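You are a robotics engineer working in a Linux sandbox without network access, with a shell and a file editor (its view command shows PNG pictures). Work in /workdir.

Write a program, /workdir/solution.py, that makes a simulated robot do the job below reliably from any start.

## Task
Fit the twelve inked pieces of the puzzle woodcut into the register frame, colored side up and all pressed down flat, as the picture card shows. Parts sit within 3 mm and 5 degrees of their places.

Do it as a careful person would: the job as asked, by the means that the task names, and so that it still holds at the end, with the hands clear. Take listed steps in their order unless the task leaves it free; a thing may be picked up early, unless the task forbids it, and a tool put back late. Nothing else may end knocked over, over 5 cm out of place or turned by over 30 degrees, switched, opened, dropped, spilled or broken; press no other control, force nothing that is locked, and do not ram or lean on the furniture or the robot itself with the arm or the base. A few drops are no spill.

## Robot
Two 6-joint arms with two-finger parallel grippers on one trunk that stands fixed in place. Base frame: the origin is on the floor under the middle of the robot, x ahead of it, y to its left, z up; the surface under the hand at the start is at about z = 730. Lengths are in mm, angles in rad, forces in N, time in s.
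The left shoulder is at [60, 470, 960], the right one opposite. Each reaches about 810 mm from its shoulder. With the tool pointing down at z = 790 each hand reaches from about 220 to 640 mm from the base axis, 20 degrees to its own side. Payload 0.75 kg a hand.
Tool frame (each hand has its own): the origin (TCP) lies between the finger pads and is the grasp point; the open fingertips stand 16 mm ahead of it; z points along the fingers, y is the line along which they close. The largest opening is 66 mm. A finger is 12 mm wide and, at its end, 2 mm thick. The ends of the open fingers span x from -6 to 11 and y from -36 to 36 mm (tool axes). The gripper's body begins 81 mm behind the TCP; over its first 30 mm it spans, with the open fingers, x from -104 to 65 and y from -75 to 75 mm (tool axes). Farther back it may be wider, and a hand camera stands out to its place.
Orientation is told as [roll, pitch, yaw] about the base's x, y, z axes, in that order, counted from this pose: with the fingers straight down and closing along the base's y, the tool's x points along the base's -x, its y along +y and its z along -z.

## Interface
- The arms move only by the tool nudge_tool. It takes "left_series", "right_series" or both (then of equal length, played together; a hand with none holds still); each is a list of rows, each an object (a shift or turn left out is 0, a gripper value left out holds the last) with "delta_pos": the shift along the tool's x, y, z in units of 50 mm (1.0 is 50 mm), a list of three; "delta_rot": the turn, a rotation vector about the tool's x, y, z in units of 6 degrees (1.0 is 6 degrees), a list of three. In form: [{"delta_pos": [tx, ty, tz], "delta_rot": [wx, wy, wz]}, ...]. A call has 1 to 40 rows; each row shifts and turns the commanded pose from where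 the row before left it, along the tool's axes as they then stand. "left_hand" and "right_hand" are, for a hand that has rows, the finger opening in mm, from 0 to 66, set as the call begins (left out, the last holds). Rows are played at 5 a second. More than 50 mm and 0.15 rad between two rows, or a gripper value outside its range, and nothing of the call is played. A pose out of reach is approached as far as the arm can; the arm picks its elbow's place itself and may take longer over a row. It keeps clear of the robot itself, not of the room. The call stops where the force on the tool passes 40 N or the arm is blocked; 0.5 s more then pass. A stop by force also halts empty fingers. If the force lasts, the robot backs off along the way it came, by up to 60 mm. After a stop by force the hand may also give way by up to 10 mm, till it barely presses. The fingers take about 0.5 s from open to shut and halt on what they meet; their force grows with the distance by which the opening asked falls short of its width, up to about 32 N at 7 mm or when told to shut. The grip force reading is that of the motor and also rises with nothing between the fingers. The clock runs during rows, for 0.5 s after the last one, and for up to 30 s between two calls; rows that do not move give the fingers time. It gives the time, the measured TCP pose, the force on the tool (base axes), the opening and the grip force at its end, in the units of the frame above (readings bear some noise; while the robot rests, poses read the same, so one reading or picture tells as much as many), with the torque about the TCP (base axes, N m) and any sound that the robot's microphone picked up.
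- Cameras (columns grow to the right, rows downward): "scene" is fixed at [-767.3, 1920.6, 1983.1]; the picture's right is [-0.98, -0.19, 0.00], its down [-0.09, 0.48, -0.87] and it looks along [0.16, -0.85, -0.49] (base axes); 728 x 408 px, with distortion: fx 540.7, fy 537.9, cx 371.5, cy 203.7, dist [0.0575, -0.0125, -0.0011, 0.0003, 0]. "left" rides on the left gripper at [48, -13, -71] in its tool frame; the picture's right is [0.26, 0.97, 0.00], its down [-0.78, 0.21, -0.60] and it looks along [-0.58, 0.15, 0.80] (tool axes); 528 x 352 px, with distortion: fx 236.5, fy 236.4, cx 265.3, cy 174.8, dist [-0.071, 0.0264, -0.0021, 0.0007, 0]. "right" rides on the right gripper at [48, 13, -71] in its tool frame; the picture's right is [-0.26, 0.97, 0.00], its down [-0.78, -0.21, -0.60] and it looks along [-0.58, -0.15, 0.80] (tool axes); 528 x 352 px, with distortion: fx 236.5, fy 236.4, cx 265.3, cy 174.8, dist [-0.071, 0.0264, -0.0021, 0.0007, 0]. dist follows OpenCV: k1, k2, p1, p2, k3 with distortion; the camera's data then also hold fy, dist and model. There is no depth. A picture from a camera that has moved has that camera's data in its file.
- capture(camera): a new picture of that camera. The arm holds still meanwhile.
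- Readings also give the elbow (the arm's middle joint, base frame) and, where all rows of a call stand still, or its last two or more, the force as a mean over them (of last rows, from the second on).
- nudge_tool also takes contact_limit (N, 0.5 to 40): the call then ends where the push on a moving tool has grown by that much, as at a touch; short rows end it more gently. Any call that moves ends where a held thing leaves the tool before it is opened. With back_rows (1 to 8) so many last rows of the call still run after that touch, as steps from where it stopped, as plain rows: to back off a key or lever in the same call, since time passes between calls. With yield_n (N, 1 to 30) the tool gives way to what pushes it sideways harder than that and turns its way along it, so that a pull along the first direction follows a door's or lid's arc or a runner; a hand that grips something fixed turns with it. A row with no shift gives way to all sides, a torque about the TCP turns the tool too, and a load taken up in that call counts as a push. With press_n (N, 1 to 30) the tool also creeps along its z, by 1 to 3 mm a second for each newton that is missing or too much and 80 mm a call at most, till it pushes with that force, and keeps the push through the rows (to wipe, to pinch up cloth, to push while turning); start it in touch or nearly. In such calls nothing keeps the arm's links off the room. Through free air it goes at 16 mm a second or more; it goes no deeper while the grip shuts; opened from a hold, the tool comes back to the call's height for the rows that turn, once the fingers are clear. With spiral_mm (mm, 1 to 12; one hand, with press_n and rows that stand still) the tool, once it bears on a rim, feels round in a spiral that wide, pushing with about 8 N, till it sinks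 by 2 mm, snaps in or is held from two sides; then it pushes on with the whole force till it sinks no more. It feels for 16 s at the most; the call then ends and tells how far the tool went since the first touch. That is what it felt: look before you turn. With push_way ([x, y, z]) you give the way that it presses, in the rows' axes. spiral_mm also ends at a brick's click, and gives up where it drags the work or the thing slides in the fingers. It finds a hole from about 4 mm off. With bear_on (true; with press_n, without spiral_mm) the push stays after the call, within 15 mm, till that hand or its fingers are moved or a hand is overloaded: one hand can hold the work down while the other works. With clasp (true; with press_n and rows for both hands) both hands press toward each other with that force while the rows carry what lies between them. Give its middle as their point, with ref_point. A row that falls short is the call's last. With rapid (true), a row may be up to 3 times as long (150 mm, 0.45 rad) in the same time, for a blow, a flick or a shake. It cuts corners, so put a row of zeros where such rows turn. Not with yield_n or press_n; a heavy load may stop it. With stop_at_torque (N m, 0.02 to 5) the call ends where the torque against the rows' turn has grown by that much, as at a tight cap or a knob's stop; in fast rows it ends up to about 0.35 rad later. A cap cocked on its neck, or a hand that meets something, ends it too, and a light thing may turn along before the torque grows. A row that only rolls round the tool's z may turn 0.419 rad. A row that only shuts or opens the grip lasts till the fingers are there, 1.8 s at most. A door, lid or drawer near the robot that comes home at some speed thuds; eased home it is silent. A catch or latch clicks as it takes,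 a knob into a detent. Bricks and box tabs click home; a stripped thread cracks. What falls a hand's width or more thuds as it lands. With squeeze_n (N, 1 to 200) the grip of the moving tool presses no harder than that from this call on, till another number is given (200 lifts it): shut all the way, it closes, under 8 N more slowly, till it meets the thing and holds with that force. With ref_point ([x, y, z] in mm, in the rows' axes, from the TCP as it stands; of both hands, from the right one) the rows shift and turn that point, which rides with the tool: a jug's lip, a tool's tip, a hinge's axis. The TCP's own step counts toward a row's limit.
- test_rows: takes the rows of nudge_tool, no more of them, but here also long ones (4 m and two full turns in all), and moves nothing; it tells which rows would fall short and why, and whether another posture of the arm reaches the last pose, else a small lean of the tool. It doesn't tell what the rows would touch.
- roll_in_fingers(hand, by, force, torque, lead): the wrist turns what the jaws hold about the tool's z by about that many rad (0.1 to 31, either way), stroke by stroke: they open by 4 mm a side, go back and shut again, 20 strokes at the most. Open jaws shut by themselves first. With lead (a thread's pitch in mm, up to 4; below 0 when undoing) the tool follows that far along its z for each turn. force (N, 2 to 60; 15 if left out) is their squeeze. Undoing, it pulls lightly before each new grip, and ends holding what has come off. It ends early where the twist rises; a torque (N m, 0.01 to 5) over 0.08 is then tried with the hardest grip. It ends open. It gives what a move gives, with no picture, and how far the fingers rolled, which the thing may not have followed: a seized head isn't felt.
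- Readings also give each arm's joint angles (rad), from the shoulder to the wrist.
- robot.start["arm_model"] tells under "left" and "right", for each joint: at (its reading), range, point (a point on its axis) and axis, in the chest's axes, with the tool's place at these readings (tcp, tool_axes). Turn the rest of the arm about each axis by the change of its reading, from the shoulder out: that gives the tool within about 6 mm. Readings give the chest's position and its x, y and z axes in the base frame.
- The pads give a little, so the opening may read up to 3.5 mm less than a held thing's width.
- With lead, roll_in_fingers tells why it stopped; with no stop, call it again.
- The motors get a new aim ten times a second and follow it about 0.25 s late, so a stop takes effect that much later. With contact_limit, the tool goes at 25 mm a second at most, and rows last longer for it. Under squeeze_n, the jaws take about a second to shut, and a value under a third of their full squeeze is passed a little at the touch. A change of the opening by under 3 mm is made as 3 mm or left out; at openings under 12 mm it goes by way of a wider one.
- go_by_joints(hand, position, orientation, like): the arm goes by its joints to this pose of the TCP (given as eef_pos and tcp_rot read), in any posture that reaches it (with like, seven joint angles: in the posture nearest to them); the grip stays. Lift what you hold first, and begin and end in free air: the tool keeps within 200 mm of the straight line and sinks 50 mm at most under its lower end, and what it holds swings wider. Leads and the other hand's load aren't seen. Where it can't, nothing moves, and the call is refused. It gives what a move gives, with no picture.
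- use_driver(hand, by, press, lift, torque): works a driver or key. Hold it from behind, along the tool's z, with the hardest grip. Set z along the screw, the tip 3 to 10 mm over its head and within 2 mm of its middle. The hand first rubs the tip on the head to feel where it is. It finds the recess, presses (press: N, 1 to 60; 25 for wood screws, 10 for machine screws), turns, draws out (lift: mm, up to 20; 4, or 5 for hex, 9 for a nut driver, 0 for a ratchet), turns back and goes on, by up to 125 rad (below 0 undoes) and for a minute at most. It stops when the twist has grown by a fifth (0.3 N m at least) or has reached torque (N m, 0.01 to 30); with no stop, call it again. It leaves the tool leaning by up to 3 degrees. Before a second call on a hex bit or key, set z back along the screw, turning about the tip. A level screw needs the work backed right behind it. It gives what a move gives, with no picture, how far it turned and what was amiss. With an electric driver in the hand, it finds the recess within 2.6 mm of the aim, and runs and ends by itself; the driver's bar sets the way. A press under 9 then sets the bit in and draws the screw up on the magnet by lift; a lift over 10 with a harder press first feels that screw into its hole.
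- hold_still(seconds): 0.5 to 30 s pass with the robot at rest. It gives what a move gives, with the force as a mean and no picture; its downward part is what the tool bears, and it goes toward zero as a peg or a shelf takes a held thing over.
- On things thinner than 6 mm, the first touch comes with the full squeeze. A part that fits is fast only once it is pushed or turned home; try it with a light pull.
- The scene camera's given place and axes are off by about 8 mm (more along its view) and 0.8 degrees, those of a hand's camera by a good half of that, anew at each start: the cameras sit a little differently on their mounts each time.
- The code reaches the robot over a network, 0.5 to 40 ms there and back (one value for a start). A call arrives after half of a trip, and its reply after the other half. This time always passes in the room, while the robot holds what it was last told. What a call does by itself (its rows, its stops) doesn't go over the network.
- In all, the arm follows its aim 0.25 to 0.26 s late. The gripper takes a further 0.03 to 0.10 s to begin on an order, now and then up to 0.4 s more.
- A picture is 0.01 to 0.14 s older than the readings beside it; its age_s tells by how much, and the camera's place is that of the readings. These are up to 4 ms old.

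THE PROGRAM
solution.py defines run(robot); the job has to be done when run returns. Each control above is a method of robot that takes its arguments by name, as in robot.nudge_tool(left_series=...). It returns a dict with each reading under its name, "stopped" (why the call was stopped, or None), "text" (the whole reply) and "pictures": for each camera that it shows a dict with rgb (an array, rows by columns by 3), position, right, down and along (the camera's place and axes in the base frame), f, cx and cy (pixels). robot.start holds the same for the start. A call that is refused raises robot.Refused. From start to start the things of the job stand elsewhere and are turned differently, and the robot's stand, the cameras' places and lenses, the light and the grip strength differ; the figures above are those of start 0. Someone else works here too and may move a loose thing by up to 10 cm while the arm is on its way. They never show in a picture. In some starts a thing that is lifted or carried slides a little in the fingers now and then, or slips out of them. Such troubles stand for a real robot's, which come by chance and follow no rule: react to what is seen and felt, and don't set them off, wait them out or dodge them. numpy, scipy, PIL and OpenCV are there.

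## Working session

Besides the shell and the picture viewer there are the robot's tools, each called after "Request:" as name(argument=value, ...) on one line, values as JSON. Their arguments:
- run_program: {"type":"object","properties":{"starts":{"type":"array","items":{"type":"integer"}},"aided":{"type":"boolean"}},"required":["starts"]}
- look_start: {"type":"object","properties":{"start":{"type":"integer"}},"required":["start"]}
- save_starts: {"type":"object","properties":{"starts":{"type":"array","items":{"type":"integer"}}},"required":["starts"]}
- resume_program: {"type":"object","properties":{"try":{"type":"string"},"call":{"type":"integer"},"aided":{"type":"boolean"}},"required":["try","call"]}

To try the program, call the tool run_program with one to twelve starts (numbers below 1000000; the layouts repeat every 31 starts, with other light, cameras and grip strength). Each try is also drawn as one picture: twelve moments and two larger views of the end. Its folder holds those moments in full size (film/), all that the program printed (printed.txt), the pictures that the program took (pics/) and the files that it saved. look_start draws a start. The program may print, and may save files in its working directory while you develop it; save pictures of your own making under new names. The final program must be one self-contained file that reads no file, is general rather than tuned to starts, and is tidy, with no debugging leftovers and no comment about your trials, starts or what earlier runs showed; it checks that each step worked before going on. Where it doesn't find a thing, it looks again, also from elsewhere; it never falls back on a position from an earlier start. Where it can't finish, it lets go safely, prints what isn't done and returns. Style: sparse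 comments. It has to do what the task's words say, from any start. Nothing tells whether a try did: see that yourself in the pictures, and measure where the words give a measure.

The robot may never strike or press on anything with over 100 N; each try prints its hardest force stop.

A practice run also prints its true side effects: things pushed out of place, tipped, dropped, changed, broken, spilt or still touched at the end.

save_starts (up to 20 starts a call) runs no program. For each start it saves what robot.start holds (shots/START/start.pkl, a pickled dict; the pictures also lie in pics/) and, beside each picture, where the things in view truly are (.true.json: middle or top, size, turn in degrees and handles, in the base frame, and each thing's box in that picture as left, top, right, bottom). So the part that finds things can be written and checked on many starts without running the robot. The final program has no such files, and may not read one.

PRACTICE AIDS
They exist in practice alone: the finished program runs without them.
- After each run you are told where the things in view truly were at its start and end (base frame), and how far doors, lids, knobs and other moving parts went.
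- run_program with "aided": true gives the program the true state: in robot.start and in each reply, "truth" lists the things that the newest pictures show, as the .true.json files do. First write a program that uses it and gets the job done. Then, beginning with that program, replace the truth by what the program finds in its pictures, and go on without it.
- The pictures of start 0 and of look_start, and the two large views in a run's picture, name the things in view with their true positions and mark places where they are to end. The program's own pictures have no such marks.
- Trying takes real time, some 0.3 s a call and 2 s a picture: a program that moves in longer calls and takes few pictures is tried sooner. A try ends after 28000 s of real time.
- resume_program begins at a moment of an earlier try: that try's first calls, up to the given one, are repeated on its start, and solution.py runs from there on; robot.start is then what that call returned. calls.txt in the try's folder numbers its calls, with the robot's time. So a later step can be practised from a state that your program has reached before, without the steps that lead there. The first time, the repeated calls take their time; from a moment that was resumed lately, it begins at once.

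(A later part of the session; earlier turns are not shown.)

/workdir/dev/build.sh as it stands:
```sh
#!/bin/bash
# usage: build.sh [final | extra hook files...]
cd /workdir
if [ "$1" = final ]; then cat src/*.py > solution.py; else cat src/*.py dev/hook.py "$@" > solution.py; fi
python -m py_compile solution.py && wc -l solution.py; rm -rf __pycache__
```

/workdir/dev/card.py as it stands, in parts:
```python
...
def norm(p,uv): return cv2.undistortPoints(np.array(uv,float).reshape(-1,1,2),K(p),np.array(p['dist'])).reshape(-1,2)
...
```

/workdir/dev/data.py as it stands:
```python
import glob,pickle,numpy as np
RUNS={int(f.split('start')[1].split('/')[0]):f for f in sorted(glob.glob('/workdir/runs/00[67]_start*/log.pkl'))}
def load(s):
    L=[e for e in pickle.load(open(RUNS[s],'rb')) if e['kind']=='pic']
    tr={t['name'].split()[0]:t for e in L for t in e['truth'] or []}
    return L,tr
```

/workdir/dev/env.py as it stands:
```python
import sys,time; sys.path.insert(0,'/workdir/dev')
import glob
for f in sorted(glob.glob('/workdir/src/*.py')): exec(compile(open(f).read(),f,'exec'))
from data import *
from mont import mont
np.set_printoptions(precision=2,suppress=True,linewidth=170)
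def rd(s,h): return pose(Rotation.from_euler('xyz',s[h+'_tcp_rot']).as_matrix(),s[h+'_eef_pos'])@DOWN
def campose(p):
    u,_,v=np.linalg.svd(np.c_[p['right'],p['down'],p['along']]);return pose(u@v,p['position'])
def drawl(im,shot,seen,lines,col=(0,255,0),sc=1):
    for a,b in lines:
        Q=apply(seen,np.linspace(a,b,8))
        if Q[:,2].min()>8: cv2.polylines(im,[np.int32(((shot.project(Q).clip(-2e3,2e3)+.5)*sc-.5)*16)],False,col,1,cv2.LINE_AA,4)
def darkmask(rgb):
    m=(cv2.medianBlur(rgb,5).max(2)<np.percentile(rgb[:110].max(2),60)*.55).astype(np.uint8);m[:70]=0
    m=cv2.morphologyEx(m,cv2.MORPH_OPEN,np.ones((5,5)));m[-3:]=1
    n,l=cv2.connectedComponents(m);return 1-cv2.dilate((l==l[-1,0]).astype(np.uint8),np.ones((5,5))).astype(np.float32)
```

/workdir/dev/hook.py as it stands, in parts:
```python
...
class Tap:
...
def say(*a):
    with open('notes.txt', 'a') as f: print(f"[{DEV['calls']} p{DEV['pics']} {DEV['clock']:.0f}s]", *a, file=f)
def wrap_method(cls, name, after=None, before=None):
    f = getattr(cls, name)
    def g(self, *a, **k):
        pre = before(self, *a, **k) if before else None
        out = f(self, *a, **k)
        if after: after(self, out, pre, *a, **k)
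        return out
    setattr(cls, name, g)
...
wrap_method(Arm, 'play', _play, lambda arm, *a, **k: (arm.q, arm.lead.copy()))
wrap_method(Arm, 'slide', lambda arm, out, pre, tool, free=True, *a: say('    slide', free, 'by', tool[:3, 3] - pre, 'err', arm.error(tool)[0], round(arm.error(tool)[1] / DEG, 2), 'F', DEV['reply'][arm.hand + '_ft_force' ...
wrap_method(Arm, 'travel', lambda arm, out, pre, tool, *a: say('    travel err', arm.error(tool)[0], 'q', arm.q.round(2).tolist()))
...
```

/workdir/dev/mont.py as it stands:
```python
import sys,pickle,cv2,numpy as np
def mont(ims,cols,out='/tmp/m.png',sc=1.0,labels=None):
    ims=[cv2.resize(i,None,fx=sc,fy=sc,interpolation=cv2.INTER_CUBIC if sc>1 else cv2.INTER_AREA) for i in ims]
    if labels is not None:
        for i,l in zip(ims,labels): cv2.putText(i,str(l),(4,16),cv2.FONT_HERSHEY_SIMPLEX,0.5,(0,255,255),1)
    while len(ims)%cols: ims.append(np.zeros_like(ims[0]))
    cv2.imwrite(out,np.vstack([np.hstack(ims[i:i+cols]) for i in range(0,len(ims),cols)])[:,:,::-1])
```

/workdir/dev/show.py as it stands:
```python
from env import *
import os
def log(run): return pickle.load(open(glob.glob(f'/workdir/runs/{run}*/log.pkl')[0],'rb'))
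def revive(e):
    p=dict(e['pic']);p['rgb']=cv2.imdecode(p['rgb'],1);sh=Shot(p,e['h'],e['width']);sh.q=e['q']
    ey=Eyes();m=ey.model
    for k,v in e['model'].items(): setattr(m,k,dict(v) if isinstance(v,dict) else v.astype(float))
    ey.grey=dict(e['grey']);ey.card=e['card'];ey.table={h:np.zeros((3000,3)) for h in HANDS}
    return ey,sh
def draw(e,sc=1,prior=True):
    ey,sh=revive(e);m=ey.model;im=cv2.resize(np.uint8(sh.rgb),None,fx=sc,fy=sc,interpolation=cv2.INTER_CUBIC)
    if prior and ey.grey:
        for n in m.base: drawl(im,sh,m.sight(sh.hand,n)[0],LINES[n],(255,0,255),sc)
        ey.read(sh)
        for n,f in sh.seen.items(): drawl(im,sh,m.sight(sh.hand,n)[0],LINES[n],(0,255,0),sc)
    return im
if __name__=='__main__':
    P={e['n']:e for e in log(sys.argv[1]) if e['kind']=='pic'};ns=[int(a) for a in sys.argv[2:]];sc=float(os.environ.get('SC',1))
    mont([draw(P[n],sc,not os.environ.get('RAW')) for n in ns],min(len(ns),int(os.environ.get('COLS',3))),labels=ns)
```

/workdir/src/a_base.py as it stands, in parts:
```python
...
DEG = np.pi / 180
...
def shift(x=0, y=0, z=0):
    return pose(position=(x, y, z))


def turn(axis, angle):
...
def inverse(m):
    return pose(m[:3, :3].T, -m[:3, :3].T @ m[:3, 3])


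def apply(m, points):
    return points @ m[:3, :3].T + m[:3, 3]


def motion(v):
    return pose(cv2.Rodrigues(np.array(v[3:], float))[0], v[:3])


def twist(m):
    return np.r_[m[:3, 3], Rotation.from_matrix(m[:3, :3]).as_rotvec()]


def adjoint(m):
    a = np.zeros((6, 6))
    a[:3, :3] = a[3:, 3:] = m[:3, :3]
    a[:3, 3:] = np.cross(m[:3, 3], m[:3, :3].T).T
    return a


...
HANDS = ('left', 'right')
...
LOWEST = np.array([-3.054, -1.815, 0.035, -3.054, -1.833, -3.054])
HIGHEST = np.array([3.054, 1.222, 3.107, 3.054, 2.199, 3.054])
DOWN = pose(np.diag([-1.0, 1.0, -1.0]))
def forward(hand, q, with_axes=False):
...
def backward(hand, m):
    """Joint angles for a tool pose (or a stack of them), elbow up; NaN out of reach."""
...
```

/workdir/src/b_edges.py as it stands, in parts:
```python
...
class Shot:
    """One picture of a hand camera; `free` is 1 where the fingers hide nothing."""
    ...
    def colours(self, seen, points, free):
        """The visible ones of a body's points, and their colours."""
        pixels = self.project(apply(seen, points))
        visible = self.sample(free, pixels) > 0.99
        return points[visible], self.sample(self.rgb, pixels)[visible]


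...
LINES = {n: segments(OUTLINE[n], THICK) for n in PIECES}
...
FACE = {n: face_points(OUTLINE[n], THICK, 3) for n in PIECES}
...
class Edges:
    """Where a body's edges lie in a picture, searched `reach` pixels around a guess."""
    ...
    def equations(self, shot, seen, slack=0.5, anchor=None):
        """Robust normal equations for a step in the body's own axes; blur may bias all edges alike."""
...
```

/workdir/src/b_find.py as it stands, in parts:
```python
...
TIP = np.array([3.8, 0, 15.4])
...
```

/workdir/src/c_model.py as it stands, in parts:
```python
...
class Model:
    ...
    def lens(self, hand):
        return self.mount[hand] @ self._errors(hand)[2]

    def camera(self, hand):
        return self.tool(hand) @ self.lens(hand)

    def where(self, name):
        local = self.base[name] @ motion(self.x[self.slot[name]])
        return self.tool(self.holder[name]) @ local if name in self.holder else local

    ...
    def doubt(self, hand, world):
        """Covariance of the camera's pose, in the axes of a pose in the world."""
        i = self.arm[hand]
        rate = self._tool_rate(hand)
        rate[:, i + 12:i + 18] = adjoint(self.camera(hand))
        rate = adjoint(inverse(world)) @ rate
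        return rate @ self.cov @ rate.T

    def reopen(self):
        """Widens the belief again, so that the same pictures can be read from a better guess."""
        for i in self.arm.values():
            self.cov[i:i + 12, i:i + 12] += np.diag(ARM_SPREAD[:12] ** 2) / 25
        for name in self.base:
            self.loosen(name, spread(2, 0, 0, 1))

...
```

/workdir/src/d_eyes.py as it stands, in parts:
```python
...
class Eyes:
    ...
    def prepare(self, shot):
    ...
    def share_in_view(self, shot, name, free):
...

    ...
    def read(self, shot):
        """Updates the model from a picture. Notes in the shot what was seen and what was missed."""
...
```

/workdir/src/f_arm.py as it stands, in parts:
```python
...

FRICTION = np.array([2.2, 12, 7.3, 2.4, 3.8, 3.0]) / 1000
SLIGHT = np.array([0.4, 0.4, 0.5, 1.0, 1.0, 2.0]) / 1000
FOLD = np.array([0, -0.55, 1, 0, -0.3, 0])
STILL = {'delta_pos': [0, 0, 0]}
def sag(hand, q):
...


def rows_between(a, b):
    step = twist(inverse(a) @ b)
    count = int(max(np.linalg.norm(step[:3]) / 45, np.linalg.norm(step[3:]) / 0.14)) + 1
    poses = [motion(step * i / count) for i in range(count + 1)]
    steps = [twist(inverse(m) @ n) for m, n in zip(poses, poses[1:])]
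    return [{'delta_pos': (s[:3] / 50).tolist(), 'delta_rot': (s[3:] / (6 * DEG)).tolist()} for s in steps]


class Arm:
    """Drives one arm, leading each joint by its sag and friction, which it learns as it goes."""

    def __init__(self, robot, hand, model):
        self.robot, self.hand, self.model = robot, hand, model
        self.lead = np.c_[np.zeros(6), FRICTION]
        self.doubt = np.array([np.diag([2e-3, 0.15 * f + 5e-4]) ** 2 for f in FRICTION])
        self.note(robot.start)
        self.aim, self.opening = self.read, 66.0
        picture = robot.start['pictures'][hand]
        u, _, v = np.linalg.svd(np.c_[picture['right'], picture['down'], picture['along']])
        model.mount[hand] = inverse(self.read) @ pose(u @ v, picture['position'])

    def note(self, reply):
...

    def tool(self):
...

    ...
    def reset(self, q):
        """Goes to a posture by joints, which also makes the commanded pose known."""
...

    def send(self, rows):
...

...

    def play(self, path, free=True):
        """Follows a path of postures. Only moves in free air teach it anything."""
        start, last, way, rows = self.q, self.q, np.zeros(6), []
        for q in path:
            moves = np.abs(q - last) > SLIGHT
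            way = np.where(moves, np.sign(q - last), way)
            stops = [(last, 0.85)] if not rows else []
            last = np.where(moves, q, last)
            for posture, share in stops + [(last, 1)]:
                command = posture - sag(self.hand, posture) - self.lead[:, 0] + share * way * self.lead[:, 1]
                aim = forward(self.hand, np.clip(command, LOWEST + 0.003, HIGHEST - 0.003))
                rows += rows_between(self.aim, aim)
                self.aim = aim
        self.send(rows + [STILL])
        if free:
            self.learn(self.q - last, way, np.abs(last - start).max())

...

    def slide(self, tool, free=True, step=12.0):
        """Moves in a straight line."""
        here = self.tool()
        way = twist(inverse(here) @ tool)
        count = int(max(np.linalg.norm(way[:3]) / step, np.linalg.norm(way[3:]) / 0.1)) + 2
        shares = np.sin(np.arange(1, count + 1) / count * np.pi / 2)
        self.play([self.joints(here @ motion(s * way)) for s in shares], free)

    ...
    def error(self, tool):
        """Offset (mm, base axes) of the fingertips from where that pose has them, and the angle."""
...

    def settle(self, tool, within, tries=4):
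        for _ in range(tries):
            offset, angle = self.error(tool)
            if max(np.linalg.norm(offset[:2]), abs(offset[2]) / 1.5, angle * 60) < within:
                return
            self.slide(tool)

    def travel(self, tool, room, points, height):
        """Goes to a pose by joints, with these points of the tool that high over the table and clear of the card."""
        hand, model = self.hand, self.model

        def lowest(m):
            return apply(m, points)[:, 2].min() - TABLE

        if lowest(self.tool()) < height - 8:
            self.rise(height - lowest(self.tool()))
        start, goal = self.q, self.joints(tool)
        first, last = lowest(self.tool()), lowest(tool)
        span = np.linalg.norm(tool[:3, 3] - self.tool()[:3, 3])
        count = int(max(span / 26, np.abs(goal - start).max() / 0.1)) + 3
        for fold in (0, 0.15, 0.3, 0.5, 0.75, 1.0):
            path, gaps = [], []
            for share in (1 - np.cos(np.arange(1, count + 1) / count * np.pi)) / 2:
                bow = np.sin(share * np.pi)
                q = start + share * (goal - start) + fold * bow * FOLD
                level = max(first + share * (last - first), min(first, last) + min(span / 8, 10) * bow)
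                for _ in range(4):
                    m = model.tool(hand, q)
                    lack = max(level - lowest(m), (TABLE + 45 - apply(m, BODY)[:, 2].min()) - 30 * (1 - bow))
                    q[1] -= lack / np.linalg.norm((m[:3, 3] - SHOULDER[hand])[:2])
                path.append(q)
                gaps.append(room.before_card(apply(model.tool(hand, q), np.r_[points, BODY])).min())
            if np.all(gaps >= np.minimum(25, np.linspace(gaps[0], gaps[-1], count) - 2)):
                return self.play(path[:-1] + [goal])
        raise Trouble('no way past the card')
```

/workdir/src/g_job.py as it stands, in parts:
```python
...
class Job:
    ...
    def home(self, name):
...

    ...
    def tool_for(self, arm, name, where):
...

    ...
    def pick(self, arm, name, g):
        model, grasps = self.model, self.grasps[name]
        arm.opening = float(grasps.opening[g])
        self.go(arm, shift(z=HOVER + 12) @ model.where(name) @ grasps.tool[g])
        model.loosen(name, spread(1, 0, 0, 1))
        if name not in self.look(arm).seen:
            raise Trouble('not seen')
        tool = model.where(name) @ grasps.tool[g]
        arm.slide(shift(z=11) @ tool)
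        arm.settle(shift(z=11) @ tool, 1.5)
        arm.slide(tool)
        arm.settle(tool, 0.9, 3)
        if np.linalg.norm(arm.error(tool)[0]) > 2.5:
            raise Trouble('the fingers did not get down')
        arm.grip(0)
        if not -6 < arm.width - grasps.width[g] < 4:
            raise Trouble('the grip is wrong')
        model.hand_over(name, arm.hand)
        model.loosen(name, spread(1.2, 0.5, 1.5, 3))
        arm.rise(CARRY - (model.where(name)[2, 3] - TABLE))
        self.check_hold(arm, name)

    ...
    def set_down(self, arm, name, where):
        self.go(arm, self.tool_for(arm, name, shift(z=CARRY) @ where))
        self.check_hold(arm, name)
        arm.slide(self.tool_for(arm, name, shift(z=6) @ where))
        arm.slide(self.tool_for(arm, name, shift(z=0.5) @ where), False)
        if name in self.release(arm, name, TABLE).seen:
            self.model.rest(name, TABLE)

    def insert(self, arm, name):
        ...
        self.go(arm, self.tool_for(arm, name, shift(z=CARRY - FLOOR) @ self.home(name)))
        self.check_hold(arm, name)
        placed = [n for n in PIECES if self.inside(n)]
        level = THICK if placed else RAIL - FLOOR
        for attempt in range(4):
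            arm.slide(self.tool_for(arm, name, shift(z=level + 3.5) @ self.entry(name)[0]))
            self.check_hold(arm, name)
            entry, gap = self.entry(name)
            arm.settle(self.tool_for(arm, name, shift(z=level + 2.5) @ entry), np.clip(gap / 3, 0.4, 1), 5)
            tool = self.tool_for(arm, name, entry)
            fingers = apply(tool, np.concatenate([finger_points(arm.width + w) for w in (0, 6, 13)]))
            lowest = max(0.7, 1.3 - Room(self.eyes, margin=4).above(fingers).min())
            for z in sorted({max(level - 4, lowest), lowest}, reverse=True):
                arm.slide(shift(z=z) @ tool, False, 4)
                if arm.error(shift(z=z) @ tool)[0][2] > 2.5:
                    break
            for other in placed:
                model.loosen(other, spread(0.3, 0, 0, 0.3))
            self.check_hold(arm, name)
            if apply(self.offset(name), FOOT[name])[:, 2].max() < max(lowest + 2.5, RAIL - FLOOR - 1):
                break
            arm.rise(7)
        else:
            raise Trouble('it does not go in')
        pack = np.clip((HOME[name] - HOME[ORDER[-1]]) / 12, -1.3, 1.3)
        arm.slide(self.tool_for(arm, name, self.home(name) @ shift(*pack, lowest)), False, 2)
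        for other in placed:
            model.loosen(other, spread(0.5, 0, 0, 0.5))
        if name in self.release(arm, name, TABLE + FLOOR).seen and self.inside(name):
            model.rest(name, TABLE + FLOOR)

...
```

View /tmp/m.png

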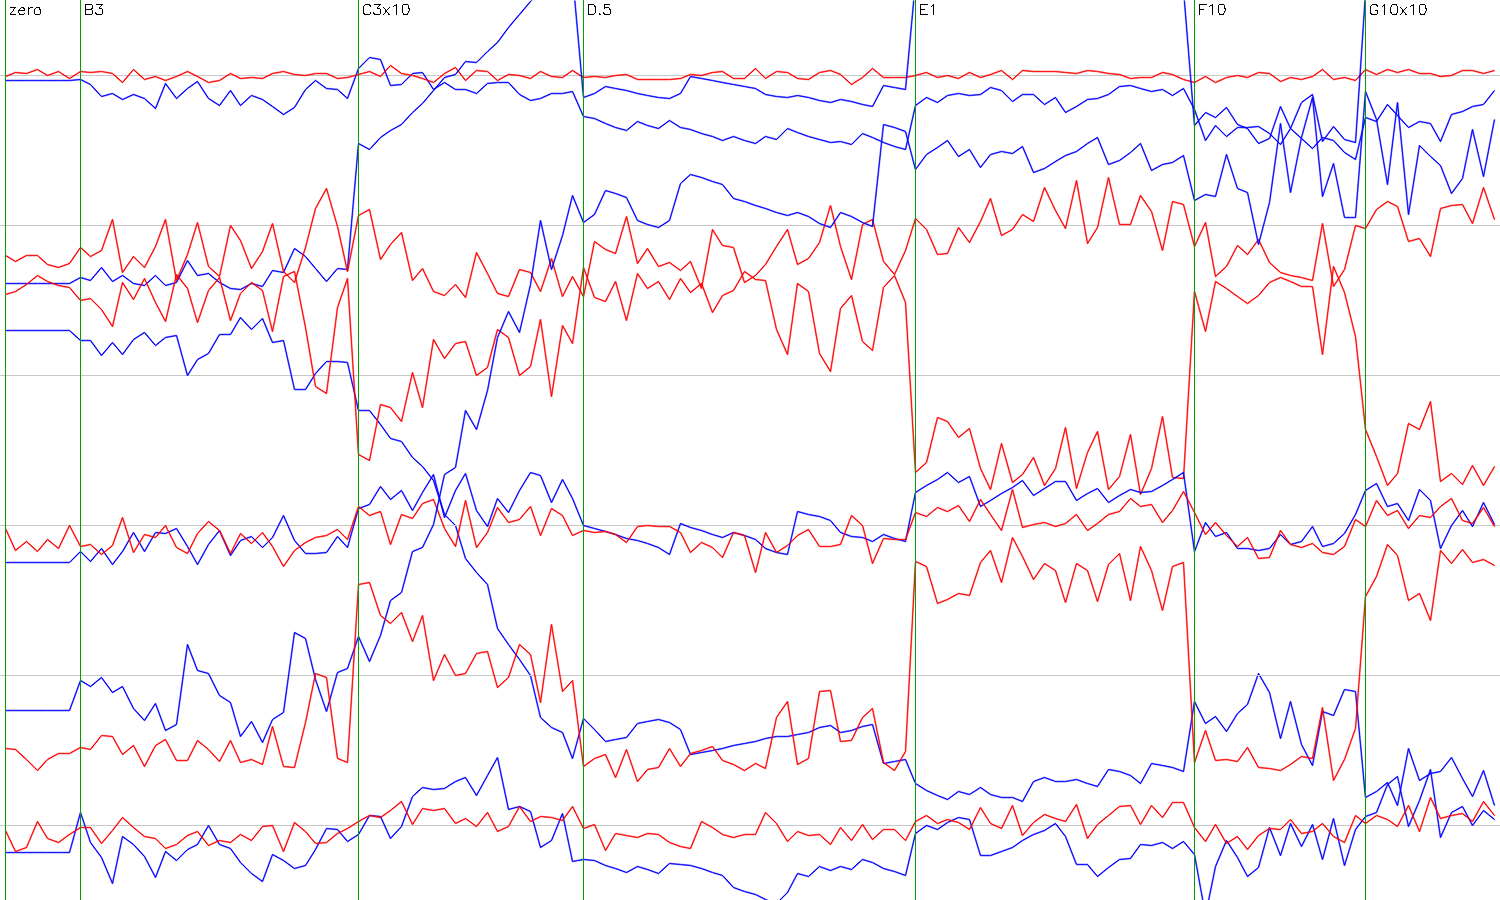

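```bash
cd /workdir/dev; cat > t_jit2.py <<'E'
from env import *
R=pickle.load(open(glob.glob(f'../runs/{sys.argv[1]}*/jit.pkl')[0],'rb'));h='right';np.set_printoptions(precision=1)
K=[1,1,1,1e3,1e3,1e3]
for i in list(range(7,17))+list(range(33,45))+list(range(55,70))+list(range(128,138)):
    a,b=R[i-1],R[i];print(b[0],'cmd',twist(inverse(forward(h,a[1]))@forward(h,b[1]))*K,'got',twist(inverse(forward(h,a[2]))@forward(h,b[2]))*K,'dq',(b[2]-a[2])*1e3,round(b[4]-a[4],1))
E
python t_jit2.py 010; sed -n 36,38p ../runs/010_start3/calls.txt | cut -c1-400
```

```text
turn cmd [21.  18.4  9.9  5.8 55.6 12.6] got [21.  18.6  9.9  7.6 58.1 18.7] dq [ 40.2  41.7 -42.5  41.4  44.1  45.7] 1.6
B3 cmd [1.6 1.3 0.8 0.6 4.2 0.9] got [ 0.9  1.1  0.4  0.3  2.  -3. ] dq [ 2.2  2.3 -3.1  1.5  2.2 -1.2] 0.9
B3 cmd [1.6 1.3 0.8 0.6 4.2 0.9] got [ 0.8  1.4  1.4 -0.1  6.   0.9] dq [ 1.3  6.3 -6.7  4.8  4.2  0.8] 0.9
B3 cmd [1.6 1.3 0.8 0.6 4.2 0.9] got [ 1.6  1.1 -0.   0.4  1.  -4. ] dq [ 3.5 -0.4  0.2  0.7  1.  -0.7] 0.9
B3 cmd [1.6 1.3 0.8 0.7 4.2 0.9] got [ 1.2  1.7  0.7 -1.   5.1  8.9] dq [ 2.1  4.5 -5.9  4.8  3.8  9.7] 0.9
B3 cmd [1.6 1.3 0.8 0.7 4.2 0.9] got [ 2.4  1.6  0.9 -2.   5.  -0. ] dq [ 3.6  1.1  0.6  5.7 -0.1  1.8] 0.9
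B3 cmd [1.6 1.3 0.8 0.7 4.2 0.9] got [ 1.1  0.7  1.1  2.1  2.  -1. ] dq [ 2.5  2.6 -1.2  0.4  1.2  1.3] 1.0
B3 cmd [1.6 1.3 0.8 0.7 4.2 0.9] got [ 1.2  1.4  1.   0.   7.  -0.1] dq [ 1.6  5.4 -6.4  5.6  5.4  0. ] 0.9
B3 cmd [1.6 1.3 0.8 0.8 4.2 0.8] got [ 2.8  2.7  0.2 -2.1  1.   1. ] dq [ 6.5  0.4 -1.1  2.9 -0.9  6.7] 0.9
B3 cmd [1.6 1.3 0.9 0.8 4.2 0.8] got [1.1 0.4 1.2 1.7 6.  1.9] dq [ 0.9  3.7 -2.5  3.7  4.   1.7] 0.9
turn cmd [-21.9 -15.6 -12.5 -13.5 -55.1 -10.2] got [-20.7 -14.5   0.8   2.  -35.3  -9.6] dq [-35.7  -8.6  28.  -34.2 -35.5 -39. ] 1.6
C3x10 cmd [-1.6 -1.2 -0.9 -0.8 -4.1 -0.8] got [-1.3  0.  -1.7 -5.  -7.   0.2] dq [-1.4 -4.7  3.  -2.4 -6.5 -0.4] 2.7
C3x10 cmd [-1.6 -1.2 -0.9 -0.8 -4.2 -0.8] got [-1.4 -1.1 -0.3  0.   0.   0. ] dq [-3.3  0.1 -0.5 -0.4  0.8 -3.1] 2.7
C3x10 cmd [-1.6 -1.2 -0.9 -0.8 -4.2 -0.8] got [-3.2 -2.7 -1.2  2.2 -3.  -0.9] dq [-6.7 -1.3 -0.4 -4.8  2.  -6.1] 2.7
C3x10 cmd [-1.6 -1.3 -0.9 -0.8 -4.2 -0.8] got [-1.3 -1.2 -0.3 -0.2 -2.   1. ] dq [-2.8 -1.4  2.2 -1.8 -1.9 -1.3] 2.7
C3x10 cmd [-1.6 -1.3 -0.9 -0.8 -4.2 -0.8] got [-1.2 -1.4 -0.4  4.8 -3.   1.1] dq [-1.4  0.  -1.  -5.8  2.8  1.3] 2.7
C3x10 cmd [-1.6 -1.3 -0.8 -0.7 -4.2 -0.9] got [-1.5 -0.7 -0.4 -2.2 -2.   1.1] dq [-2.9 -0.9  0.7 -0.5 -2.4 -1.7] 2.8
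C3x10 cmd [-1.6 -1.3 -0.8 -0.7 -4.2 -0.9] got [-2.3 -1.7 -0.2 -0.3  0.1  2. ] dq [-5.4  0.3 -0.3 -0.4  0.3 -3.3] 2.7
C3x10 cmd [-1.6 -1.3 -0.8 -0.7 -4.2 -0.9] got [-2.4 -1.1 -1.6  4.6 -7.1 -3.7] dq [-2.   0.3 -5.5 -9.1  4.2 -2.8] 2.7
C3x10 cmd [-1.6 -1.3 -0.8 -0.7 -4.2 -0.9] got [-1.7 -0.7 -1.3 -4.3 -1.9  2. ] dq [-4.  -2.4  0.2  0.9 -2.1 -2. ] 2.7
C3x10 cmd [-1.6 -1.3 -0.8 -0.6 -4.2 -0.9] got [-1.4 -0.6 -1.5 -0.  -0.  -0. ] dq [-3.   0.4 -5.4 -0.5  5.2 -2.4] 2.7
C3x10 cmd [-1.6 -1.3 -0.8 -0.6 -4.2 -0.9] got [ -3.5  -0.9  -2.1  -2.3 -12.2  -4.6] dq [-3.5 -3.4 -0.4 -8.3 -5.7 -5.6] 2.7
D.5 cmd [0.3 0.2 0.1 0.1 0.7 0.1] got [-0.2  0.4 -0.1 -0.  -0.   0. ] dq [ 0.2  1.6 -3.3 -0.   1.7  0.4] 0.9
D.5 cmd [0.3 0.2 0.1 0.1 0.7 0.1] got [-0.  -0.1  0.2  2.   2.  -0. ] dq [-0.2  2.2 -3.3  0.1  3.9 -0.2] 0.9
D.5 cmd [0.3 0.2 0.1 0.1 0.7 0.1] got [0. 0. 0. 0. 0. 0.] dq [0. 0. 0. 0. 0. 0.] 1.0
D.5 cmd [0.3 0.2 0.1 0.1 0.7 0.1] got [0. 0. 0. 0. 0. 0.] dq [0. 0. 0. 0. 0. 0.] 0.9
D.5 cmd [0.3 0.2 0.1 0.1 0.7 0.1] got [ 0.8  0.4  0.8  0.   0.  -0. ] dq [ 1.7 -0.2  2.9  0.3 -2.8  1.4] 0.9
D.5 cmd [0.3 0.2 0.1 0.1 0.7 0.1] got [0. 0. 0. 0. 0. 0.] dq [0. 0. 0. 0. 0. 0.] 0.9
D.5 cmd [0.3 0.2 0.1 0.1 0.7 0.1] got [0. 0. 0. 0. 0. 0.] dq [0. 0. 0. 0. 0. 0.] 0.9
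D.5 cmd [0.3 0.2 0.1 0.1 0.7 0.1] got [ 0.6  0.5 -0.1  1.   0.   0. ] dq [ 1.7  0.3 -1.2 -0.5  1.5  1.9] 0.9
D.5 cmd [0.3 0.2 0.1 0.1 0.7 0.1] got [ 1.  -0.   0.2  0.7  7.   1.8] dq [-0.4  1.7 -2.2  4.9  5.7  0.4] 1.0
D.5 cmd [0.3 0.2 0.1 0.1 0.7 0.1] got [-0.7  0.8  0.6  0.   0.  -0. ] dq [ 0.1  4.9 -6.8 -0.   1.9  0.3] 0.9
D.5 cmd [0.3 0.2 0.1 0.1 0.7 0.1] got [0. 0. 0. 0. 0. 0.] dq [0. 0. 0. 0. 0. 0.] 0.9
D.5 cmd [0.3 0.2 0.1 0.1 0.7 0.1] got [0. 0. 0. 0. 0. 0.] dq [0. 0. 0. 0. 0. 0.] 0.9
D.5 cmd [0.3 0.2 0.1 0.1 0.7 0.1] got [0. 0. 0. 0. 0. 0.] dq [0. 0. 0. 0. 0. 0.] 0.9
D.5 cmd [0.3 0.2 0.1 0.1 0.7 0.1] got [ 0.4  0.7  0.  -1.7 -0.  -2. ] dq [ 1.  -0.   0.   1.2 -1.4 -1.2] 0.9
D.5 cmd [0.3 0.2 0.1 0.1 0.7 0.1] got [0. 0. 0. 0. 0. 0.] dq [0. 0. 0. 0. 0. 0.] 0.9
G10x10 cmd [ -5.7  -3.4  -3.3  -4.8 -13.5  -2.2] got [ -6.4  -3.6  -0.5  -4.  -11.    0.9] dq [-10.6  -5.2  11.7  -8.9 -14.1  -9.5] 2.8
G10x10 cmd [ -5.6  -3.5  -3.3  -4.5 -13.6  -2.2] got [ -5.9  -2.1  -3.4  -9.5 -21.1  -0.3] dq [ -7.5 -11.7  12.1 -13.2 -19.2  -6. ] 2.7
G10x10 cmd [ -5.6  -3.6  -3.2  -4.3 -13.6  -2.3] got [-5.5 -4.7 -4.1  1.  -8.   0.6] dq [-11.6  -8.1   4.3  -9.6   1.7  -8.7] 2.7
G10x10 cmd [ -5.6  -3.7  -3.2  -4.  -13.7  -2.4] got [ -6.9  -4.5  -2.9 -10.1 -20.5  -6.5] dq [-11.7 -16.9  24.2 -12.4 -25.8 -17.2] 2.7
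G10x10 cmd [ -5.6  -3.8  -3.1  -3.8 -13.7  -2.5] got [-4.4 -3.3 -2.2 -0.2 -4.9  1.3] dq [-9.  -3.9  2.1 -5.5 -0.2 -6.4] 2.7
G10x10 cmd [ -5.5  -3.9  -3.1  -3.5 -13.7  -2.5] got [ -5.9  -4.2  -3.1  -3.4 -14.9   2.8] dq [-10.4 -10.7  11.7 -11.5 -11.5  -5.6] 2.7
G10x10 cmd [ -5.5  -4.   -3.   -3.2 -13.8  -2.6] got [ -7.6  -5.2  -4.6  -2.6 -20.6 -10.7] dq [-12.5 -12.9  10.7 -16.8 -11.3 -19.7] 2.8
G10x10 cmd [ -5.5  -4.   -3.   -3.  -13.8  -2.7] got [ -3.4  -2.5  -2.2  -5.6 -12.1  -1.4] dq [ -6.1 -10.7  13.3  -6.7 -13.9  -6.4] 2.7
G10x10 cmd [ -5.4  -4.1  -2.9  -2.7 -13.8  -2.8] got [ -5.5  -3.2  -3.1  -4.7 -12.1  -1.5] dq [-9.7 -7.4  4.9 -7.8 -7.9 -9.2] 2.7
G10x10 cmd [ -5.4  -4.2  -2.9  -2.5 -13.9  -2.8] got [ -5.2  -4.5  -3.2   2.1 -12.3  -6.4] dq [ -9.2  -8.1   5.5 -12.2  -2.9 -12.8] 2.7
36 37.8 s nudge_tool
37 40.5 s nudge_tool
38 43.2 s nudge_tool
```

```bash
cd /workdir/dev; cat > t_x.py <<'E'
from show import *
D=[];C=[]
for st in sorted(RUNS):
    L=pickle.load(open(RUNS[st],'rb'));M={}
    for e in L:
        if e['kind']=='move2':
            for h in HANDS:
                q=np.delete(e['s'][h+'_joint angles'],2);D.append(twist(inverse(forward(h,q))@rd(e['s'],h)))
        if e['kind']=='pic':
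            h=e['h'];m=inverse(rd(e['s'],h))@campose(e['pic']);M.setdefault(h,[]).append(twist(inverse(campose(L[-2]['pic'])@np.eye(4))@np.eye(4))*0+np.r_[m[:3,3],twist(m)[3:]])
    for h in M: C.append(np.array(M[h])-np.mean(M[h],0))
K=[1,1,1,1e3,1e3,1e3]
print('joints vs pose',np.std(D,0)*K,np.mean(D,0)*K);print('camera vs pose',np.concatenate(C).std(0)*K)
E
python t_x.py
```

```text
joints vs pose [0.34 0.38 0.33 0.99 1.03 1.27] [ 0.18 -0.01 -0.19 -0.04 -0.81 -0.04]
camera vs pose [0.16 0.17 0.15 1.15 1.06 0.71]
```

```bash
cd /workdir; cat > dev/x_jit.py <<'E'

def run(robot):
    job = Job(Tap(robot)); h = 'right'; arm = job.arms[h]; R = []
    def raw(tag, rows, pic=False, **k):
        r = job.robot.nudge_tool(right_series=[{'delta_pos': [x / 50 for x in v[:3]], 'delta_rot': [x / 1000 / (6 * DEG) for x in v[3:]]} for v in rows], **k); arm.note(r)
        R.append(dict(tag=tag, rows=np.array(rows, float), read=arm.read, s=DEV['reply'], pic=job.robot.capture(camera=h)['pictures'][h] if pic else None))
    Z = [0] * 6
    base = shift(400, -200, 880) @ turn(2, .6) @ DOWN
    for tag, v in (('x.14', [.14, 0, 0, 0, 0, 0]), ('y.26', [0, .26, 0, 0, 0, 0]), ('rz.4', [0, 0, 0, 0, 0, .4]), ('rz.7', [0, 0, 0, 0, 0, .7]), ('rz.13', [0, 0, 0, 0, 0, .13])):
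        arm.reset(backward(h, base)); v = np.array(v); big = np.sign(v) * [20, 20, 20, 60, 60, 60]
        raw('pre', [big.tolist(), Z])
        for i in range(5): raw(tag, [v.tolist()] * 40)
    arm.reset(backward(h, shift(380, -70, 850) @ DOWN))
    raw('pre', [[0, 0, 20, 0, 0, 0]] * 3 + [Z], True, right_hand=30)
    for tag, tail, k in (('rep', 1, {}), ('rep6', 6, {}), ('repc', 1, dict(contact_limit=35))):
        for i in range(6):
            raw('up', [[0, 0, -25, 0, 0, 0], Z]); raw(tag, [[0, 0, 10, 0, 0, 0]] * 2 + [[0, 0, 2.5, 0, 0, 0]] * 2 + [Z] * tail, True, **k)
    raw('pre', [[10, 10, 0, 0, 0, 0], Z], True)
    for i in range(24): raw('line', [[.3, .3, 0, 0, 0, 0], Z], True)
    pickle.dump(R, open('jit.pkl', 'wb'))
E
dev/build.sh dev/x_jit.py
```

```text
1550 solution.py
```

Request:
run_program(starts=[3])

```text
start 3: the program ran to its end; ended at 301 s after 142 calls; force stops 0; side effects: none; picture: runs/011_start3/film.png
truly, at the start (base frame, mm): grey woodcut piece middle [473.0, 137.0, 739.0], turned -139.0 degrees; blue woodcut piece middle [337.0, 325.0, 739.0], turned 87.0 degrees; teal woodcut piece middle [560.0, -59.0, 739.0], turned 159.0 degrees; green woodcut piece middle [376.0, -310.0, 739.0], turned -168.0 degrees; brown woodcut piece middle [405.0, -228.0, 739.0], turned 7.0 degrees; yellow woodcut piece middle [355.0, 172.0, 739.0], turned 80.0 degrees; white woodcut piece middle [433.0, -155.0, 739.0], turned 73.0 degrees; pink woodcut piece middle [490.0, -333.0, 739.0], turned -71.0 degrees; red woodcut piece middle [564.0, 93.0, 739.0], turned -168.0 degrees; black woodcut piece middle [309.0, -128.0, 739.0], turned 169.0 degrees; purple woodcut piece middle [248.0, 48.0, 739.0], turned -65.0 degrees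; orange woodcut piece middle [466.0, 309.0, 739.0], turned -149.0 degrees; picture card middle [779.0, -55.0, 863.0], turned -96.0 degrees
truly, at the end (base frame, mm): grey woodcut piece middle [473.0, 137.0, 739.0], turned -139.0 degrees; blue woodcut piece middle [337.0, 325.0, 739.0], turned 87.0 degrees; teal woodcut piece middle [560.0, -59.0, 739.0], turned 159.0 degrees; green woodcut piece middle [376.0, -310.0, 739.0], turned -168.0 degrees; brown woodcut piece middle [405.0, -228.0, 739.0], turned 7.0 degrees; yellow woodcut piece middle [355.0, 172.0, 739.0], turned 80.0 degrees; white woodcut piece middle [433.0, -155.0, 739.0], turned 73.0 degrees; pink woodcut piece middle [490.0, -333.0, 739.0], turned -71.0 degrees; red woodcut piece middle [564.0, 93.0, 739.0], turned -168.0 degrees; black woodcut piece middle [309.0, -128.0, 739.0], turned 169.0 degrees; purple woodcut piece middle [248.0, 48.0, 739.0], turned -65.0 degrees; orange woodcut piece middle [466.0, 309.0, 739.0], turned -149.0 degrees; picture card middle [779.0, -55.0, 863.0], turned -96.0 degrees
```

```bash
cd /workdir/dev; cat > t_jit3.py <<'E'
from show import *
R=pickle.load(open(glob.glob('../runs/011*/jit.pkl')[0],'rb'));h='right';np.set_printoptions(precision=2)
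K=np.array([1,1,1,1e3,1e3,1e3])
for i,r in enumerate(R):
    if r['tag']=='pre' and r['pic'] is None:
        a,b=R[i+1],R[i+5];print(a['tag'],'per row',twist(inverse(a['read'])@b['read'])*K/160*100,'/100')
# vision: camera pose from the frame and the pieces
e=[e for e in log('009_start3') if e['kind']=='pic'][-1];ey,_=revive(e);m=ey.model
P=[r for r in R if r['pic'] is not None];m.mount[h]=inverse(P[0]['read'])@campose(P[0]['pic'])
m.reopen()
for rep in range(2):
  for r in P[:8]:
    sh=Shot(r['pic'],h,r['s']['right_grip_width']);sh.q=backward(h,r['read']);ey.read(sh)
print(list(sh.seen),sh.missed)
W={n:m.where(n) for n in m.base};lens=m.lens(h)
for r in P:
    sh=Shot(r['pic'],h,r['s']['right_grip_width']);sh.q=backward(h,r['read']);ey.prepare(sh);cam=m.camera(h)
    for it in range(4):
        H=np.diag([.01]*3+[100]*3);g=np.zeros(6)
        for n in W:
            if ey.share_in_view(sh,n,sh.free)>.2:
                seen=inverse(cam)@W[n];f=sh.colours(seen,FACE[n],sh.free)
                if len(f[0])<8: continue
                E=Edges(sh,seen,LINES[n],f,4 if it==0 else 2,sh.free);hh,gg=E.equations(sh,seen,1 if it==0 else .5);A=-adjoint(inverse(seen));H+=A.T@hh@A;g+=A.T@gg
        cam=cam@motion(np.linalg.solve(H,g))
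    r['vis']=cam@inverse(lens);r['fk']=m.tool(h);r['cam']=campose(r['pic'])@inverse(m.mount[h]);r['jn']=forward(h,np.delete(r['s']['right_joint angles'],2))
for tag in('rep','rep6','repc','line'):
    S=[r for r in P if r['tag']==tag];o={k:np.array([twist(inverse(S[0][k])@r[k])*K for r in S]) for k in('read','vis','cam','jn')}
    if tag=='line':
        for a,b in zip(o['read'],o['vis']): print(a.round(1),b.round(1))
    else: print(tag,'sd read',o['read'].std(0),'vis',o['vis'].std(0))
    print('   sd vs vis:',*[(k,(o[k]-o['vis']).std(0)) for k in('read','cam','jn')])
E
python t_jit3.py
```

```text
x.14 per row [ 9.64 -0.16 -0.2  -0.   -1.25  0.  ] /100
y.26 per row [ 0.3  29.72  0.56  1.25  0.    0.  ] /100
rz.4 per row [ 0.05  0.03  0.19 -0.12 -0.53 33.13] /100
rz.7 per row [ 0.    0.    0.   -0.18 -0.41 70.63] /100
rz.13 per row [ 0.71 -0.09  0.13 -0.15  3.19 16.24] /100
['black', 'brown', 'teal'] {'frame': np.float64(0.35833333333333334)}
rep sd read [0.3  0.97 1.01 2.99 2.26 1.39] vis [0.18 1.   0.98 2.87 2.01 1.06]
   sd vs vis: ('read', array([0.19, 0.11, 0.1 , 0.4 , 0.46, 0.47])) ('cam', array([0.07, 0.11, 0.09, 0.27, 0.21, 0.15])) ('jn', array([0.31, 0.11, 0.29, 0.81, 0.72, 0.5 ]))
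rep6 sd read [0.5  0.58 0.69 1.97 1.26 0.37] vis [0.4  0.57 0.64 2.21 1.54 0.49]
   sd vs vis: ('read', array([0.12, 0.12, 0.14, 0.61, 0.5 , 0.55])) ('cam', array([0.13, 0.12, 0.07, 0.34, 0.18, 0.13])) ('jn', array([0.1 , 0.09, 0.2 , 0.29, 0.43, 0.49]))
repc sd read [0.27 0.34 0.67 1.46 1.26 0.37] vis [0.22 0.35 0.74 1.36 0.86 0.1 ]
   sd vs vis: ('read', array([0.08, 0.09, 0.15, 0.58, 0.46, 0.31])) ('cam', array([0.11, 0.08, 0.11, 0.19, 0.12, 0.22])) ('jn', array([0.04, 0.08, 0.16, 0.39, 0.32, 0.1 ]))
[0. 0. 0. 0. 0. 0.] [0. 0. 0. 0. 0. 0.]
[0.5 0.2 0.8 1.  2.  1. ] [ 0.5  0.1  0.9  2.1 -0.1  1.6]
[0.5 0.2 0.8 1.  2.  1. ] [0.5 0.1 0.8 1.7 0.1 1.7]
[0.5 0.2 0.8 1.  2.  1. ] [0.5 0.1 0.8 1.6 0.2 1.7]
[0.9 0.4 0.9 1.  2.  1. ] [ 0.9  0.3  1.   2.5 -0.2  1.4]
[1.3 0.6 1.  1.  2.  1. ] [1.3 0.6 1.1 1.9 0.2 1.4]
[1.7 0.9 1.  1.  2.  1. ] [1.7 0.9 1.1 2.3 0.4 1.4]
[2.1 1.1 1.  1.  2.  1. ] [2.2 1.2 1.1 2.4 0.  1.3]
[2.6 1.5 1.  1.  2.  1. ] [ 2.7  1.5  1.2  2.6 -0.4  1.3]
[2.9 2.  1.  1.  2.  1. ] [3.1 1.8 1.1 2.3 0.5 1.6]
[2.9 2.  1.  1.  2.  1. ] [3.1 1.8 1.1 2.  0.6 1.6]
[3.4 2.3 1.  1.  2.  1. ] [3.7 2.1 1.2 2.2 0.2 1.7]
[3.8 2.7 0.8 1.  2.  1. ] [4.1 2.5 1.1 2.4 0.6 1.8]
[3.8 2.7 0.8 1.  2.  1. ] [4.1 2.5 1.1 2.5 0.6 1.9]
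[ 4.4  4.   0.4  1.  -0.   3. ] [ 4.6  3.8  0.8  1.9 -0.2  2.4]
[ 4.7  4.2  0.4  1.  -0.   3. ] [4.9 4.  0.8 1.7 0.1 2.3]
[ 4.7  4.2  0.4  1.  -0.   3. ] [ 4.9  3.9  0.8  1.8 -0.2  2.2]
[ 4.7  4.2  0.4  1.  -0.   3. ] [ 4.9  4.   0.8  2.1 -0.4  2.1]
[5.4 4.6 1.  1.  1.  3. ] [5.6 4.3 1.3 2.9 0.2 2.4]
[5.8 4.9 1.1 1.  1.  3. ] [ 6.   4.5  1.4  3.2 -0.2  2.4]
[6.5 5.3 1.  1.  1.  3. ] [6.7 5.  1.4 3.1 0.2 2.7]
[ 6.6  6.5  1.5  1.  -0.   3. ] [ 6.9  6.3  1.8  2.3 -0.4  2.5]
[ 6.6  6.5  1.5  1.  -0.   3. ] [ 7.   6.3  1.8  2.3 -0.5  2.6]
[6.9 6.7 1.9 1.  1.  3. ] [ 7.3  6.4  2.2  3.5 -0.3  2.9]
   sd vs vis: ('read', array([0.14, 0.11, 0.14, 0.54, 0.74, 0.57])) ('cam', array([0.22, 0.19, 0.09, 0.66, 0.32, 0.14])) ('jn', array([0.19, 0.31, 0.32, 0.82, 0.54, 0.81]))
```

```bash
cd /workdir; python - <<'E'
s=open('src/f_arm.py').read()
a=s.index("def rows_between");b=s.index("class Arm:")
s=s[:a]+s[b:]
s=s.replace("""FRICTION = np.array([2.2, 12, 7.3, 2.4, 3.8, 3.0]) / 1000
SLIGHT = np.array([0.4, 0.4, 0.5, 1.0, 1.0, 2.0]) / 1000
""","""FRICTION = np.array([2.2, 14, 7.5, 2.4, 4.0, 3.0]) / 1000
SCATTER = np.array([0.7, 1.2, 1.8, 1.2, 1.4, 2.0]) / 1000
SLIGHT = 2e-4
""")
s=s.replace("""        self.aim, self.opening = self.read, 66.0
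""","""        self.aim, self.opening, self.way = self.read, 66.0, np.zeros(6)
""")
a=s.index("    def play(self");b=s.index("    def slide(self")
s=s[:a]+'''    def rows_to(self, aim):
        """Rows are given in steps of 0.1 mm and 0.01 degrees, as the robot takes them."""
        step, rows = twist(inverse(self.aim) @ aim), []
        for left in range(int(max(np.linalg.norm(step[:3]) / 45, np.linalg.norm(step[3:]) / 0.14)) + 1, 0, -1):
            step = twist(inverse(self.aim) @ aim) / left
            move, angles = step[:3].round(1), (step[3:] / DEG).round(2)
            self.aim = self.aim @ motion(np.r_[move, angles * DEG])
            rows.append({'delta_pos': (move / 50).tolist(), 'delta_rot': (angles / 6).tolist()})
        return rows

    def play(self, path, free=True):
        """Follows a path of postures. Only moves in free air teach it anything."""
        start, last, way, rows = self.q, self.q, np.zeros(6), []
        offset, friction = self.lead.T
        held = backward(self.hand, self.aim) + sag(self.hand, start) + offset - start
        idle = np.nan_to_num(held - np.clip(held, -0.7 * friction, 0.7 * friction))
        for q in path:
            moves = np.abs(q - last) > SLIGHT
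            way = np.where(moves, np.sign(q - last), way)
            stops = [] if rows else [(last, 0.8)]
            last = np.where(moves, q, last)
            for posture, share in stops + [(last, 1)]:
                command = posture - sag(self.hand, posture) - offset + np.where(way, share * way * friction, idle)
                rows += self.rows_to(forward(self.hand, np.clip(command, LOWEST + 0.003, HIGHEST - 0.003)))
        self.send(rows + [STILL])
        self.way = np.where(way, way, self.way)
        if free:
            self.learn(self.q - last, way, np.abs(last - start).max())

    def learn(self, error, way, moved):
        for j in range(6):
            self.doubt[j, 0, 0] += 3e-4 ** 2 + 1.5e-3 ** 2 * min(moved, 1)
            if way[j]:
                rate, noise = np.array([1, -way[j]]), SCATTER[j] * (1 + min(moved / 0.05, 2))
                gain = self.doubt[j] @ rate / (rate @ self.doubt[j] @ rate + noise ** 2)
                self.lead[j] += gain * np.clip(error[j], -4 * noise, 4 * noise)
                self.doubt[j] -= np.outer(gain, rate @ self.doubt[j])

    def creep(self, tool, free=True, z_weight=0.4):
        """A short, exact move. Joints whose scatter would cost more than they mend are left alone."""
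        here = self.tool()
        point = apply(here, TIP)
        screws = forward(self.hand, self.q, True)[1]
        weights = np.array([1, 1, z_weight, 35, 35, 40])
        rates = adjoint(shift(*-point)) @ screws * weights[:, None]
        wanted = np.r_[apply(tool, TIP) - point, twist(tool @ inverse(here))[3:]] * weights
        best = (np.inf, None)
        for subset in range(64):
            used = subset >> np.arange(6) & 1
            step = np.linalg.lstsq(rates * used, wanted, rcond=1e-6)[0] * used
            scatter = used * (SCATTER + 0.12 * FRICTION * (step * self.way <= 0))
            cost = np.square(rates @ step - wanted).sum() + 0.5 * np.square(rates * scatter).sum()
            best = min(best, (cost, step), key=lambda option: option[0])
        if np.abs(best[1]).max() > SLIGHT:
            count = 1 + int(np.linalg.norm(apply(tool, TIP) - point) / 1.6)
            self.play(self.q + np.sin(np.arange(1, count + 1) / count * np.pi / 2)[:, None] * best[1], free)

'''+s[b:]
a=s.index("    def settle(self");b=s.index("    def travel(self")
s=s[:a]+'''    def settle(self, tool, within, height=1.0):
        for _ in range(5):
            offset, angle = self.error(tool)
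            if np.linalg.norm(offset[:2]) < within and abs(offset[2]) < height and angle < 0.8 * DEG:
                return
            self.creep(tool, z_weight=0.1 if abs(offset[2]) < height else 0.6)

'''+s[b:]
open('src/f_arm.py','w').write(s)
s=open('src/g_job.py').read()
s=s.replace("""        arm.settle(shift(z=11) @ tool, 1.5)
        arm.slide(tool)
        arm.settle(tool, 0.9, 3)
""","""        arm.settle(shift(z=11) @ tool, 1.5, 3)
        arm.creep(shift(z=0.4) @ tool)
        arm.settle(tool, 1.0)
""")
s=s.replace("np.clip(gap / 3, 0.4, 1), 5)","np.clip(gap / 4, 0.35, 0.8), 1.2)")
s=s.replace("arm.slide(shift(z=z) @ tool, False, 4)","arm.creep(shift(z=z) @ tool, False)")
s=s.replace("arm.slide(self.tool_for(arm, name, self.home(name) @ shift(*pack, lowest)), False, 2)","arm.creep(self.tool_for(arm, name, self.home(name) @ shift(*pack, lowest)), False)")
s=s.replace("arm.slide(self.tool_for(arm, name, shift(z=0.5) @ where), False)","arm.creep(self.tool_for(arm, name, shift(z=0.5) @ where), False)")
open('src/g_job.py','w').write(s)
s=open('dev/hook.py').read()
s=s.replace("wrap_method(Arm, 'slide', lambda arm, out, pre, tool, free=True, *a: say('    slide', free, 'by', tool[:3, 3] - pre,","for _k in ('slide', 'creep'): wrap_method(Arm, _k, lambda arm, out, pre, tool, free=True, *a, _k=_k, **k: say('   ', _k, '' if free else 'C', 'by', apply(tool, TIP) - pre,").replace("lambda arm, *a, **k: arm.tool()[:3, 3])","lambda arm, *a, **k: apply(arm.tool(), TIP))")
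open('dev/hook.py','w').write(s)
E
dev/build.sh
```

```text
1554 solution.py
```

Request:
run_program(starts=[3], aided=true)

```text
start 3: the program ran to its end; ended at 314 s after 206 calls; force stops 0; side effects: pz hull is still touched; picture: runs/012_start3/film.png
truly, at the start (base frame, mm): grey woodcut piece middle [473.0, 137.0, 739.0], turned -139.0 degrees; blue woodcut piece middle [337.0, 325.0, 739.0], turned 87.0 degrees; teal woodcut piece middle [560.0, -59.0, 739.0], turned 159.0 degrees; green woodcut piece middle [376.0, -310.0, 739.0], turned -168.0 degrees; brown woodcut piece middle [405.0, -228.0, 739.0], turned 7.0 degrees; yellow woodcut piece middle [355.0, 172.0, 739.0], turned 80.0 degrees; white woodcut piece middle [433.0, -155.0, 739.0], turned 73.0 degrees; pink woodcut piece middle [490.0, -333.0, 739.0], turned -71.0 degrees; red woodcut piece middle [564.0, 93.0, 739.0], turned -168.0 degrees; black woodcut piece middle [309.0, -128.0, 739.0], turned 169.0 degrees; purple woodcut piece middle [248.0, 48.0, 739.0], turned -65.0 degrees; orange woodcut piece middle [466.0, 309.0, 739.0], turned -149.0 degrees; picture card middle [779.0, -55.0, 863.0], turned -96.0 degrees
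truly, at the end (base frame, mm): grey woodcut piece middle [381.0, 53.0, 748.0], turned -90.0 degrees; blue woodcut piece middle [374.0, -12.0, 748.0], turned -90.0 degrees; teal woodcut piece middle [389.0, -72.0, 748.0], turned -90.0 degrees; green woodcut piece middle [413.0, 38.0, 748.0], turned -93.0 degrees; brown woodcut piece middle [402.0, -21.0, 771.0], turned -89.0 degrees; yellow woodcut piece middle [355.0, 172.0, 739.0], turned 80.0 degrees; white woodcut piece middle [433.0, -155.0, 739.0], turned 73.0 degrees; pink woodcut piece middle [490.0, -333.0, 739.0], turned -71.0 degrees; red woodcut piece middle [564.0, 93.0, 739.0], turned -168.0 degrees; black woodcut piece middle [309.0, -128.0, 739.0], turned 169.0 degrees; purple woodcut piece middle [248.0, 48.0, 739.0], turned -65.0 degrees; orange woodcut piece middle [466.0, 309.0, 739.0], turned -149.0 degrees; scrap tray middle [350.0, 510.0, 745.0], turned -90.0 degrees; picture card middle [779.0, -55.0, 863.0], turned -96.0 degrees; knurled end nut middle [550.0, 610.0, 738.0], turned -90.0 degrees; roller spindle middle [380.0, 800.0, 846.0], turned -90.0 degrees
work
    self.handle(name)
    ~~~~~~~~~~~^^^^^^
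  File "solution.py", line 1460, in handle
    self.insert(arm, name)
    ~~~~~~~~~~~^^^^^^^^^^^
  File "solution.py", line 1426, in insert
    arm.slide(self.tool_for(arm, name, shift(z=level + 3.5) @ self.entry(name)[0]))
    ~~~~~~~~~^^^^^^^^^^^^^^^^^^^^^^^^^^^^^^^^^^^^^^^^^^^^^^^^^^^^^^^^^^^^^^^^^^^^^^
  File "solution.py", line 1501, in g
    out = f(self, *a, **k)
  File "solution.py", line 1162, in slide
    self.play([self.joints(here @ motion(s * way)) for s in shares], free)
               ~~~~~~~~~~~^^^^^^^^^^^^^^^^^^^^^^^^
  File "solution.py", line 1071, in joints
    raise Trouble('out of reach')
<run_path>.Trouble: out of reach

clock 313.5 calls 206 pics 65 cpu 24
```

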